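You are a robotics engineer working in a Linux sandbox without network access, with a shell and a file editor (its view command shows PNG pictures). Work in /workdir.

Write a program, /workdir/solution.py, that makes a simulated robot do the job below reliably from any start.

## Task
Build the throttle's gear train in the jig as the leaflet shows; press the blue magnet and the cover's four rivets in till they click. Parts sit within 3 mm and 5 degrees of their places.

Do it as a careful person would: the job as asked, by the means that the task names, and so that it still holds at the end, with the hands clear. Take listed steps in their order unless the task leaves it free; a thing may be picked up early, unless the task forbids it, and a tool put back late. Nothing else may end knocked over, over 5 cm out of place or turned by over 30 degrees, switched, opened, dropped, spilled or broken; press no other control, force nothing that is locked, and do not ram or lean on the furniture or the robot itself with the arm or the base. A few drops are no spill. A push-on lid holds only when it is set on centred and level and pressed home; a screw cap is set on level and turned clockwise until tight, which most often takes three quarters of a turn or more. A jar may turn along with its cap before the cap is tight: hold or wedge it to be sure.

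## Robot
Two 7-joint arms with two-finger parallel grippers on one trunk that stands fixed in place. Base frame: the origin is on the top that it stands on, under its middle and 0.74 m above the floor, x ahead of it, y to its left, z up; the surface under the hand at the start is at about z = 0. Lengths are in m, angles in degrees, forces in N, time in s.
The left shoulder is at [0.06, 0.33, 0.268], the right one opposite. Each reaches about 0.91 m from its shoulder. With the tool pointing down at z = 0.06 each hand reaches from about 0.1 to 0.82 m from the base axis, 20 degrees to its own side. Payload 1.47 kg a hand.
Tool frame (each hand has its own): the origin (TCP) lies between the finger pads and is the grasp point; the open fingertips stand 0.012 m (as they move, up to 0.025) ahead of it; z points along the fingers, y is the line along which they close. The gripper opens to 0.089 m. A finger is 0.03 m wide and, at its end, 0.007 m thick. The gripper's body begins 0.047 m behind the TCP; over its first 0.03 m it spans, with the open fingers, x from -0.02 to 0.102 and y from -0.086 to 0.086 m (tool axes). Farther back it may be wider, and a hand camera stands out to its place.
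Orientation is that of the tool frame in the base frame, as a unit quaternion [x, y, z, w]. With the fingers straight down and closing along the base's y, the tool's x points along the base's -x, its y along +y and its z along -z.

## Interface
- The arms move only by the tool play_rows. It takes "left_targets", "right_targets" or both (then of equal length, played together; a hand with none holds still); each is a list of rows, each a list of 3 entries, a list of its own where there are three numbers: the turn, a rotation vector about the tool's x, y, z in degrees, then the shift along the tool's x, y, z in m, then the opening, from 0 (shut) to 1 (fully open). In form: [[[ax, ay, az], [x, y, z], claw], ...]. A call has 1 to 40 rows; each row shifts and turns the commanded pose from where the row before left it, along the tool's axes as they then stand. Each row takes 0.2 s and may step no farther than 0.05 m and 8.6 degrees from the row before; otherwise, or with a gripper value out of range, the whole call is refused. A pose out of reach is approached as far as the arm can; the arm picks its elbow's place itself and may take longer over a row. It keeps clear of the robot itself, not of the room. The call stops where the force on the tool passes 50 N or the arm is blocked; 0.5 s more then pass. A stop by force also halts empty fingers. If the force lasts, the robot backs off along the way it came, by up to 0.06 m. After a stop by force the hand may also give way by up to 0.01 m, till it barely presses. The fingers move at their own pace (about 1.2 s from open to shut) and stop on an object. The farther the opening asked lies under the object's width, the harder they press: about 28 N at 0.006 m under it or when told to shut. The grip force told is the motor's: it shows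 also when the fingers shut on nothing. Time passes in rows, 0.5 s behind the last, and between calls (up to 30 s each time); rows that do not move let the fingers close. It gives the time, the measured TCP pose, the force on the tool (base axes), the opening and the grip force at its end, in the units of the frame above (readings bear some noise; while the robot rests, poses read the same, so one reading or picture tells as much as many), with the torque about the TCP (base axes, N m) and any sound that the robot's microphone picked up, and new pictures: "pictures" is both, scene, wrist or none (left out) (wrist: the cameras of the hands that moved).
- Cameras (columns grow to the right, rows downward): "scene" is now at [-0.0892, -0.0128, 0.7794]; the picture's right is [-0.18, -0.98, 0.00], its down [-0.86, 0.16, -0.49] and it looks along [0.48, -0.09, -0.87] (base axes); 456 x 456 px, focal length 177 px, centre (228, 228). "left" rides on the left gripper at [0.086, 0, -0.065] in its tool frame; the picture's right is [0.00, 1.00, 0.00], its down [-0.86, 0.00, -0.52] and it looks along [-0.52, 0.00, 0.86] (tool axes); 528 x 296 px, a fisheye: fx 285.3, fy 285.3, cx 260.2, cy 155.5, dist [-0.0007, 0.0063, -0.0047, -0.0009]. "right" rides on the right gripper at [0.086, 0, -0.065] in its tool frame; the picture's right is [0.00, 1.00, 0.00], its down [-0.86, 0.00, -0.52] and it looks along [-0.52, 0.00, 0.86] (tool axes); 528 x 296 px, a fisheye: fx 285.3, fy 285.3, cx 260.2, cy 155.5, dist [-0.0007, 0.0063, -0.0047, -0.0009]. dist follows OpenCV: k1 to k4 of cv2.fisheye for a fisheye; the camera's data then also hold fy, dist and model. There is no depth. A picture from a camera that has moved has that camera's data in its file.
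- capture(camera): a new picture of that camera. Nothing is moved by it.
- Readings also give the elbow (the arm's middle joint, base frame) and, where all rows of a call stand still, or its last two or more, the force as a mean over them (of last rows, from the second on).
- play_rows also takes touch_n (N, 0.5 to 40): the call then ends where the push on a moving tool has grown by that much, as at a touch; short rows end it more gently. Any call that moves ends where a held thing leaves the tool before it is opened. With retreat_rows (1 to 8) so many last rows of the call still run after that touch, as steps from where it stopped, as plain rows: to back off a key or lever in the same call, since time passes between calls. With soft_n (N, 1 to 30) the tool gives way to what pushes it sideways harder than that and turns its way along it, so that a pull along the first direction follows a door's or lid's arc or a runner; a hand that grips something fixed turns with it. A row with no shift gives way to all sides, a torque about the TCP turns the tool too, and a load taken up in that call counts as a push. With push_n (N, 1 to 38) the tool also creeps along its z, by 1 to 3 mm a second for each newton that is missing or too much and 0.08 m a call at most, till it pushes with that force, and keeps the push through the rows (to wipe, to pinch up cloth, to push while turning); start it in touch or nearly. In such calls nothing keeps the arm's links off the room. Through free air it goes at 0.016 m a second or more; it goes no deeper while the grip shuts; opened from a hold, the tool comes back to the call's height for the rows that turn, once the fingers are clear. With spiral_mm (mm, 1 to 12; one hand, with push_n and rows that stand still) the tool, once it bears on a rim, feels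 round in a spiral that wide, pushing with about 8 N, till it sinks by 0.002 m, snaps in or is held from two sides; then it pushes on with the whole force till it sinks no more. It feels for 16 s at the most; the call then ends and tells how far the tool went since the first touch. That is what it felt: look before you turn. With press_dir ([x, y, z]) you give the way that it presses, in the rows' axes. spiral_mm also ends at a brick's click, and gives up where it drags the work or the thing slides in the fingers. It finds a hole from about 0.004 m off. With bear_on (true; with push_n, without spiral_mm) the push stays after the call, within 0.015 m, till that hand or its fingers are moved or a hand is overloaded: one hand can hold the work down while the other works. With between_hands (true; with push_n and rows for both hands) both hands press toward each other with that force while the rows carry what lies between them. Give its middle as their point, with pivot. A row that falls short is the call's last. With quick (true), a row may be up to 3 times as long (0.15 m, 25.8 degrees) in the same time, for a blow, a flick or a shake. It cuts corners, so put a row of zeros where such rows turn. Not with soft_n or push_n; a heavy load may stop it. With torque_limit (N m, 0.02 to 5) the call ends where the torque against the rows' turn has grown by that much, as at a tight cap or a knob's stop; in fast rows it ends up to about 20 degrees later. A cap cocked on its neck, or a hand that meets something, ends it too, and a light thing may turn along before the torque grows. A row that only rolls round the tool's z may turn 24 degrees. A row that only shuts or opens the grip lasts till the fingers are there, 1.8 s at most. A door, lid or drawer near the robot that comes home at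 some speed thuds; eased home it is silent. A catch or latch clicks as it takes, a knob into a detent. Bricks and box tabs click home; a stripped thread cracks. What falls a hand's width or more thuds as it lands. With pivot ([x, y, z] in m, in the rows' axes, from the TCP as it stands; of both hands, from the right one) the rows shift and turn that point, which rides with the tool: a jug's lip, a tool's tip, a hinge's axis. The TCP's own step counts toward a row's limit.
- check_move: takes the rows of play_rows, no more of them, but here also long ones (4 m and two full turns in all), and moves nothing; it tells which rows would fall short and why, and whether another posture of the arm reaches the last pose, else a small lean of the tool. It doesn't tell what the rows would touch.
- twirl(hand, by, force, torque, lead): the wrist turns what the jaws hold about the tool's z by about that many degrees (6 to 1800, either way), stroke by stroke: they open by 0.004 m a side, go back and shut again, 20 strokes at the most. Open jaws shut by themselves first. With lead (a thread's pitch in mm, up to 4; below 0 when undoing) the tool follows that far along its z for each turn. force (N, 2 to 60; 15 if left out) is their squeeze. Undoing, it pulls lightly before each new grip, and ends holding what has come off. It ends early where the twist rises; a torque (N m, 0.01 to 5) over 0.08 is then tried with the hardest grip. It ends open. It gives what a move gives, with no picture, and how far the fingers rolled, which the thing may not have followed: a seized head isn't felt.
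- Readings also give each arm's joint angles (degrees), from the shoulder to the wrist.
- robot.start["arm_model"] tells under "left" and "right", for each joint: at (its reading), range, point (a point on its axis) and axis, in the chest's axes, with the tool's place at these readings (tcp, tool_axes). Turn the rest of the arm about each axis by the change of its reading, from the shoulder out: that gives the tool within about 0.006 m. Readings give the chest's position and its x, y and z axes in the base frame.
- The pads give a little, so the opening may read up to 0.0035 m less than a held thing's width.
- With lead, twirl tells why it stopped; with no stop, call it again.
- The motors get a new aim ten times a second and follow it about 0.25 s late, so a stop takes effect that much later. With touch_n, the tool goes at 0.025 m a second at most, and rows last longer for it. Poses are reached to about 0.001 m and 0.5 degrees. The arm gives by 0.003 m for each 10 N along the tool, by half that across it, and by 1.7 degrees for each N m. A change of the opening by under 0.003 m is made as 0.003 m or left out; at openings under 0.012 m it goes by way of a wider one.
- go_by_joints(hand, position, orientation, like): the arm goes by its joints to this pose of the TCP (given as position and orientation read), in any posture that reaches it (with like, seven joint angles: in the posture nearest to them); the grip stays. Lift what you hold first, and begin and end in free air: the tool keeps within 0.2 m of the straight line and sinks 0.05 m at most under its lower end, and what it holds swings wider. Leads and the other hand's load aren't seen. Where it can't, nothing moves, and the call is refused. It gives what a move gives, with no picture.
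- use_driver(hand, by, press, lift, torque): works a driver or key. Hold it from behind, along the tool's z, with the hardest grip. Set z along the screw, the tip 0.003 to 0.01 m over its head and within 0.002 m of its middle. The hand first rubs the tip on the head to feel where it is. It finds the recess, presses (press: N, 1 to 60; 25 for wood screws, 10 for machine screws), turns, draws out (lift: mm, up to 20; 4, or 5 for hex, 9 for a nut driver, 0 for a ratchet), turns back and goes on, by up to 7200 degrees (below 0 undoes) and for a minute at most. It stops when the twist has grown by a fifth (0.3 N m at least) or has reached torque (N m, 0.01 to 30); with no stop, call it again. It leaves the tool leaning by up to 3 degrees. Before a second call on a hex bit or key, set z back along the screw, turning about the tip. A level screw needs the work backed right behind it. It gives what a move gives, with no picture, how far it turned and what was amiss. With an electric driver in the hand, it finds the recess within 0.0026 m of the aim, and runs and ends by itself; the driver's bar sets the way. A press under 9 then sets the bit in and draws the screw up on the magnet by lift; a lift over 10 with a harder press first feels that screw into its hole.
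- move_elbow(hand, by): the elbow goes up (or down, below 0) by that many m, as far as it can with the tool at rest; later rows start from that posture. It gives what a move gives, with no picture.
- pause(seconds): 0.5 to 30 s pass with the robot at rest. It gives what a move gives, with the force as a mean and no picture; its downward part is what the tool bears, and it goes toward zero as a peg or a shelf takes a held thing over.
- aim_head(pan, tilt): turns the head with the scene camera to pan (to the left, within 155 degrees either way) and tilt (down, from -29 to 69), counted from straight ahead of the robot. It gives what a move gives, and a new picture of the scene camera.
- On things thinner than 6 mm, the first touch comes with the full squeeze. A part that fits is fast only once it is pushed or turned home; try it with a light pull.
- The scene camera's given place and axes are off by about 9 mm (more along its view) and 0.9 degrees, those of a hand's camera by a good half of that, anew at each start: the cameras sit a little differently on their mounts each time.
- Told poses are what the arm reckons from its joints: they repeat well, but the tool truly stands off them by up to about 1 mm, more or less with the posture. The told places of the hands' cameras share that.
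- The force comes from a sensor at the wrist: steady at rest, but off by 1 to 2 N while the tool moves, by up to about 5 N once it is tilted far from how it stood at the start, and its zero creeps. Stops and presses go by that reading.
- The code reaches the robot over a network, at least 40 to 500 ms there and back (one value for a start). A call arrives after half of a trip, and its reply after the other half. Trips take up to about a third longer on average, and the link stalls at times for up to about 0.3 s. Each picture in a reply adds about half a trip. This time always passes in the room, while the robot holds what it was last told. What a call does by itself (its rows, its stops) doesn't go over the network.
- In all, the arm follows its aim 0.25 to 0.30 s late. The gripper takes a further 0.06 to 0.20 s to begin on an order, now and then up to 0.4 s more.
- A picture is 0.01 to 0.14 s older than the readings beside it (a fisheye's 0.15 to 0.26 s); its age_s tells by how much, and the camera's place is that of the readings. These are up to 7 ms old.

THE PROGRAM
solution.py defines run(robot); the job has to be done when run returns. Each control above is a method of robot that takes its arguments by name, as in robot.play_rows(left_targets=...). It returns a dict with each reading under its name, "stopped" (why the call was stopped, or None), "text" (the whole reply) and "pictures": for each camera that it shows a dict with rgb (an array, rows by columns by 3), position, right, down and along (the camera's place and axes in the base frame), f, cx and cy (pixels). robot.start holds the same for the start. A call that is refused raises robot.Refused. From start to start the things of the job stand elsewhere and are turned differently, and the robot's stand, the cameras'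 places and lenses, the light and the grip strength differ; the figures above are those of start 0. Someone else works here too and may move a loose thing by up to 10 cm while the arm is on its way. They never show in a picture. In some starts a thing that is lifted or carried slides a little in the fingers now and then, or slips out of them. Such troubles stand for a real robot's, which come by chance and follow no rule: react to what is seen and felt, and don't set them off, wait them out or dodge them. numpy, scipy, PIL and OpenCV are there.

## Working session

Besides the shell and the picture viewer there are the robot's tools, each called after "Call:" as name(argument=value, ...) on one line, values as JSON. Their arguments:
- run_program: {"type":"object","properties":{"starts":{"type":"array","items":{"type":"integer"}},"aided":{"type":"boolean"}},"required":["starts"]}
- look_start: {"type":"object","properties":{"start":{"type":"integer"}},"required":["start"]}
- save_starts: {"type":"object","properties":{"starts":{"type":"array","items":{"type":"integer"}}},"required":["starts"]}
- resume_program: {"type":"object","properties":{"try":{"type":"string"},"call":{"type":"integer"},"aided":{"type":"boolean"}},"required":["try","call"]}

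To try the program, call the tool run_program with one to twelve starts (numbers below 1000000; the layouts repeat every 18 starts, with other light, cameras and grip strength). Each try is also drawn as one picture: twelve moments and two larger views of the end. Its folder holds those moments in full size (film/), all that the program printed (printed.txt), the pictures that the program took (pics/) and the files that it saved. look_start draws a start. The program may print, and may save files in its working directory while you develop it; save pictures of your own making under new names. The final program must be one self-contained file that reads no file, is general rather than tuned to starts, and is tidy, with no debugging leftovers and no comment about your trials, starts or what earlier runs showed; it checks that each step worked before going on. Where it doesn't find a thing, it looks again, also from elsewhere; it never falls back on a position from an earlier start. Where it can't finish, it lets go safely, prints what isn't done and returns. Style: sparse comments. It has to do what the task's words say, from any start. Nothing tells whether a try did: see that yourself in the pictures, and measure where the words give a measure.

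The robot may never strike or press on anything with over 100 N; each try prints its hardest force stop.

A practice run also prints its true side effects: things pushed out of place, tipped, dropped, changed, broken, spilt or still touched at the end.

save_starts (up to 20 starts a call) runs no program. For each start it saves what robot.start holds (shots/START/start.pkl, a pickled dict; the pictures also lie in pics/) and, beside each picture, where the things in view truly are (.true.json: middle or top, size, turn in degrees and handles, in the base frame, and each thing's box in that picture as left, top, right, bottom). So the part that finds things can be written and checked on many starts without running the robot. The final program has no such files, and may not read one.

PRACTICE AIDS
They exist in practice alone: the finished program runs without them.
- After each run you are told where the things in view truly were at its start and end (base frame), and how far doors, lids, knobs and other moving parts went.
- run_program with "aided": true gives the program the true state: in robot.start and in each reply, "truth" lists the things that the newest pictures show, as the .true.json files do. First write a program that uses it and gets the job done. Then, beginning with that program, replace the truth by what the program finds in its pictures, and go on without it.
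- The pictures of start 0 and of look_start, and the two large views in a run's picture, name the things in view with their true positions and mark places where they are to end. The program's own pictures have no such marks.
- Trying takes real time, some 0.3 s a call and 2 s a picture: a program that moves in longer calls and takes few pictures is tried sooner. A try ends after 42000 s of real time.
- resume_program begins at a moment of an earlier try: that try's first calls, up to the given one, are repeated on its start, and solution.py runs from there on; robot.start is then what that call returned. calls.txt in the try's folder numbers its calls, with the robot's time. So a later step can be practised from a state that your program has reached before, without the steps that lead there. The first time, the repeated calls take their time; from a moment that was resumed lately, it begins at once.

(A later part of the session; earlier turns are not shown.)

```bash
cd /workdir && grep -v "gear train is built" runs/05[678]_start*/printed.txt | sed 's#runs/##; s#/printed.txt##'; echo; grep -l "gear train is built" runs/05[678]_start*/printed.txt | wc -l; for d in runs/05[678]_start*; do cmp -s $d/solution.py solution.py || echo differs $d; done
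```

```text
056_start2028:rivet: the rivet is no longer where it was
056_start2030:rivet: stopped (left hand): the held thing left the tool
056_start2030:rivet: the rivet is no longer where it was
056_start2031:motor: stopped (right hand): the held thing left the tool
056_start2031:spring: the spring is no longer where it was
056_start2032:cover: the cover is not between the fingers
057_start2035:magnet: stopped (left hand): the held thing left the tool
057_start2035:idler: the idler is not between the fingers
057_start2036:rivet: the rivet is not between the fingers
057_start2037:gear: the gear is not between the fingers
057_start2037:rivet: stopped (left hand): the held thing left the tool
057_start2039:motor: stopped (left hand): the held thing left the tool
058_start2041:spring: the spring is not between the fingers
058_start2041:spring: the spring is not between the fingers
058_start2041:idler: the idler was not gripped as meant
058_start2044:rivet: stopped (left hand): the held thing left the tool
058_start2045:looking: no free way for the arm
058_start2045:rivet: no free way for the arm
058_start2045:looking: no free way for the arm

18
```

View /workdir/runs/058_start2044/film.png

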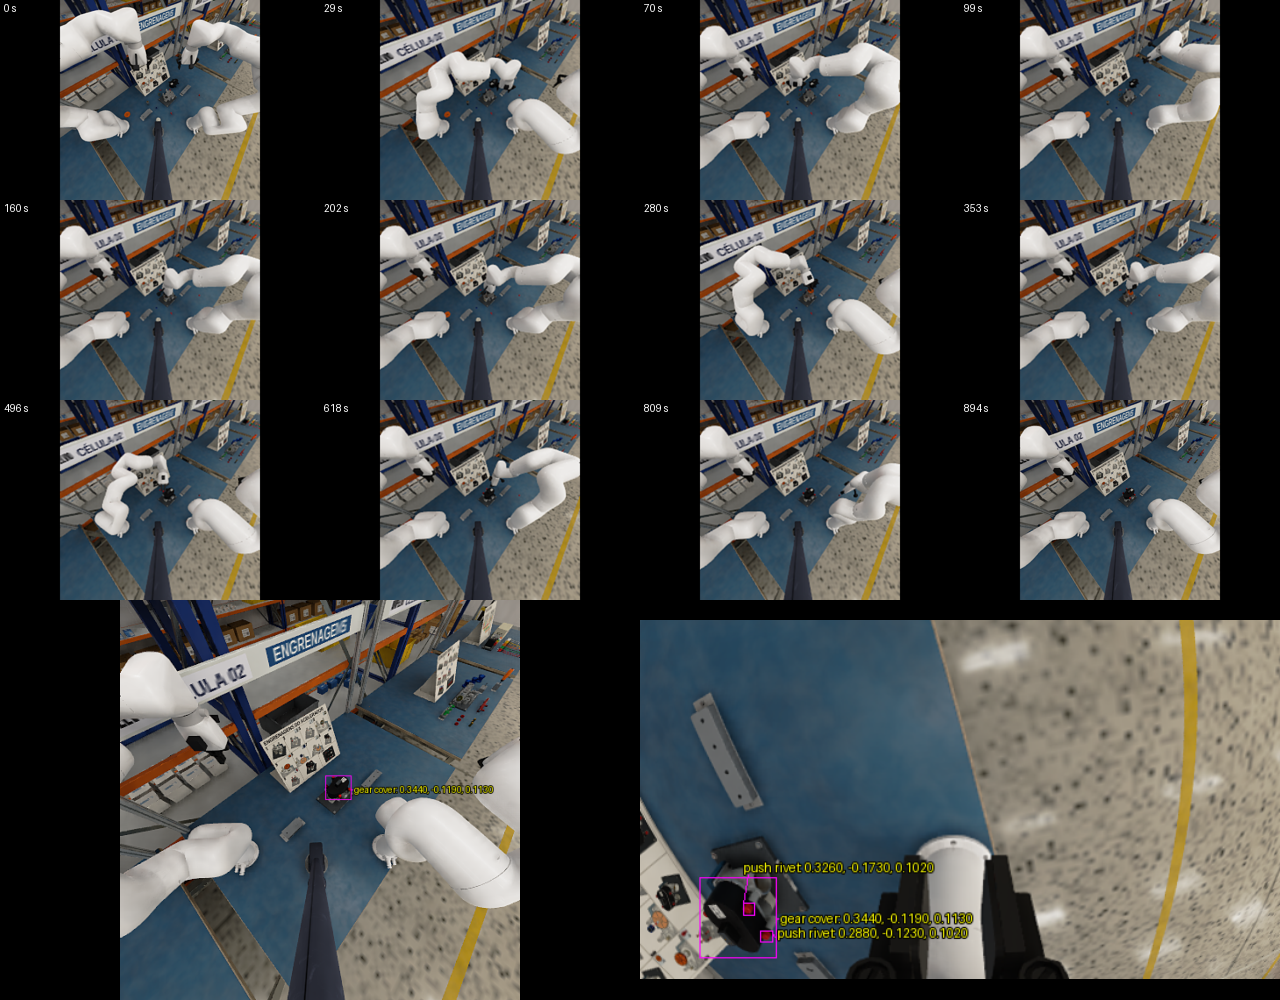

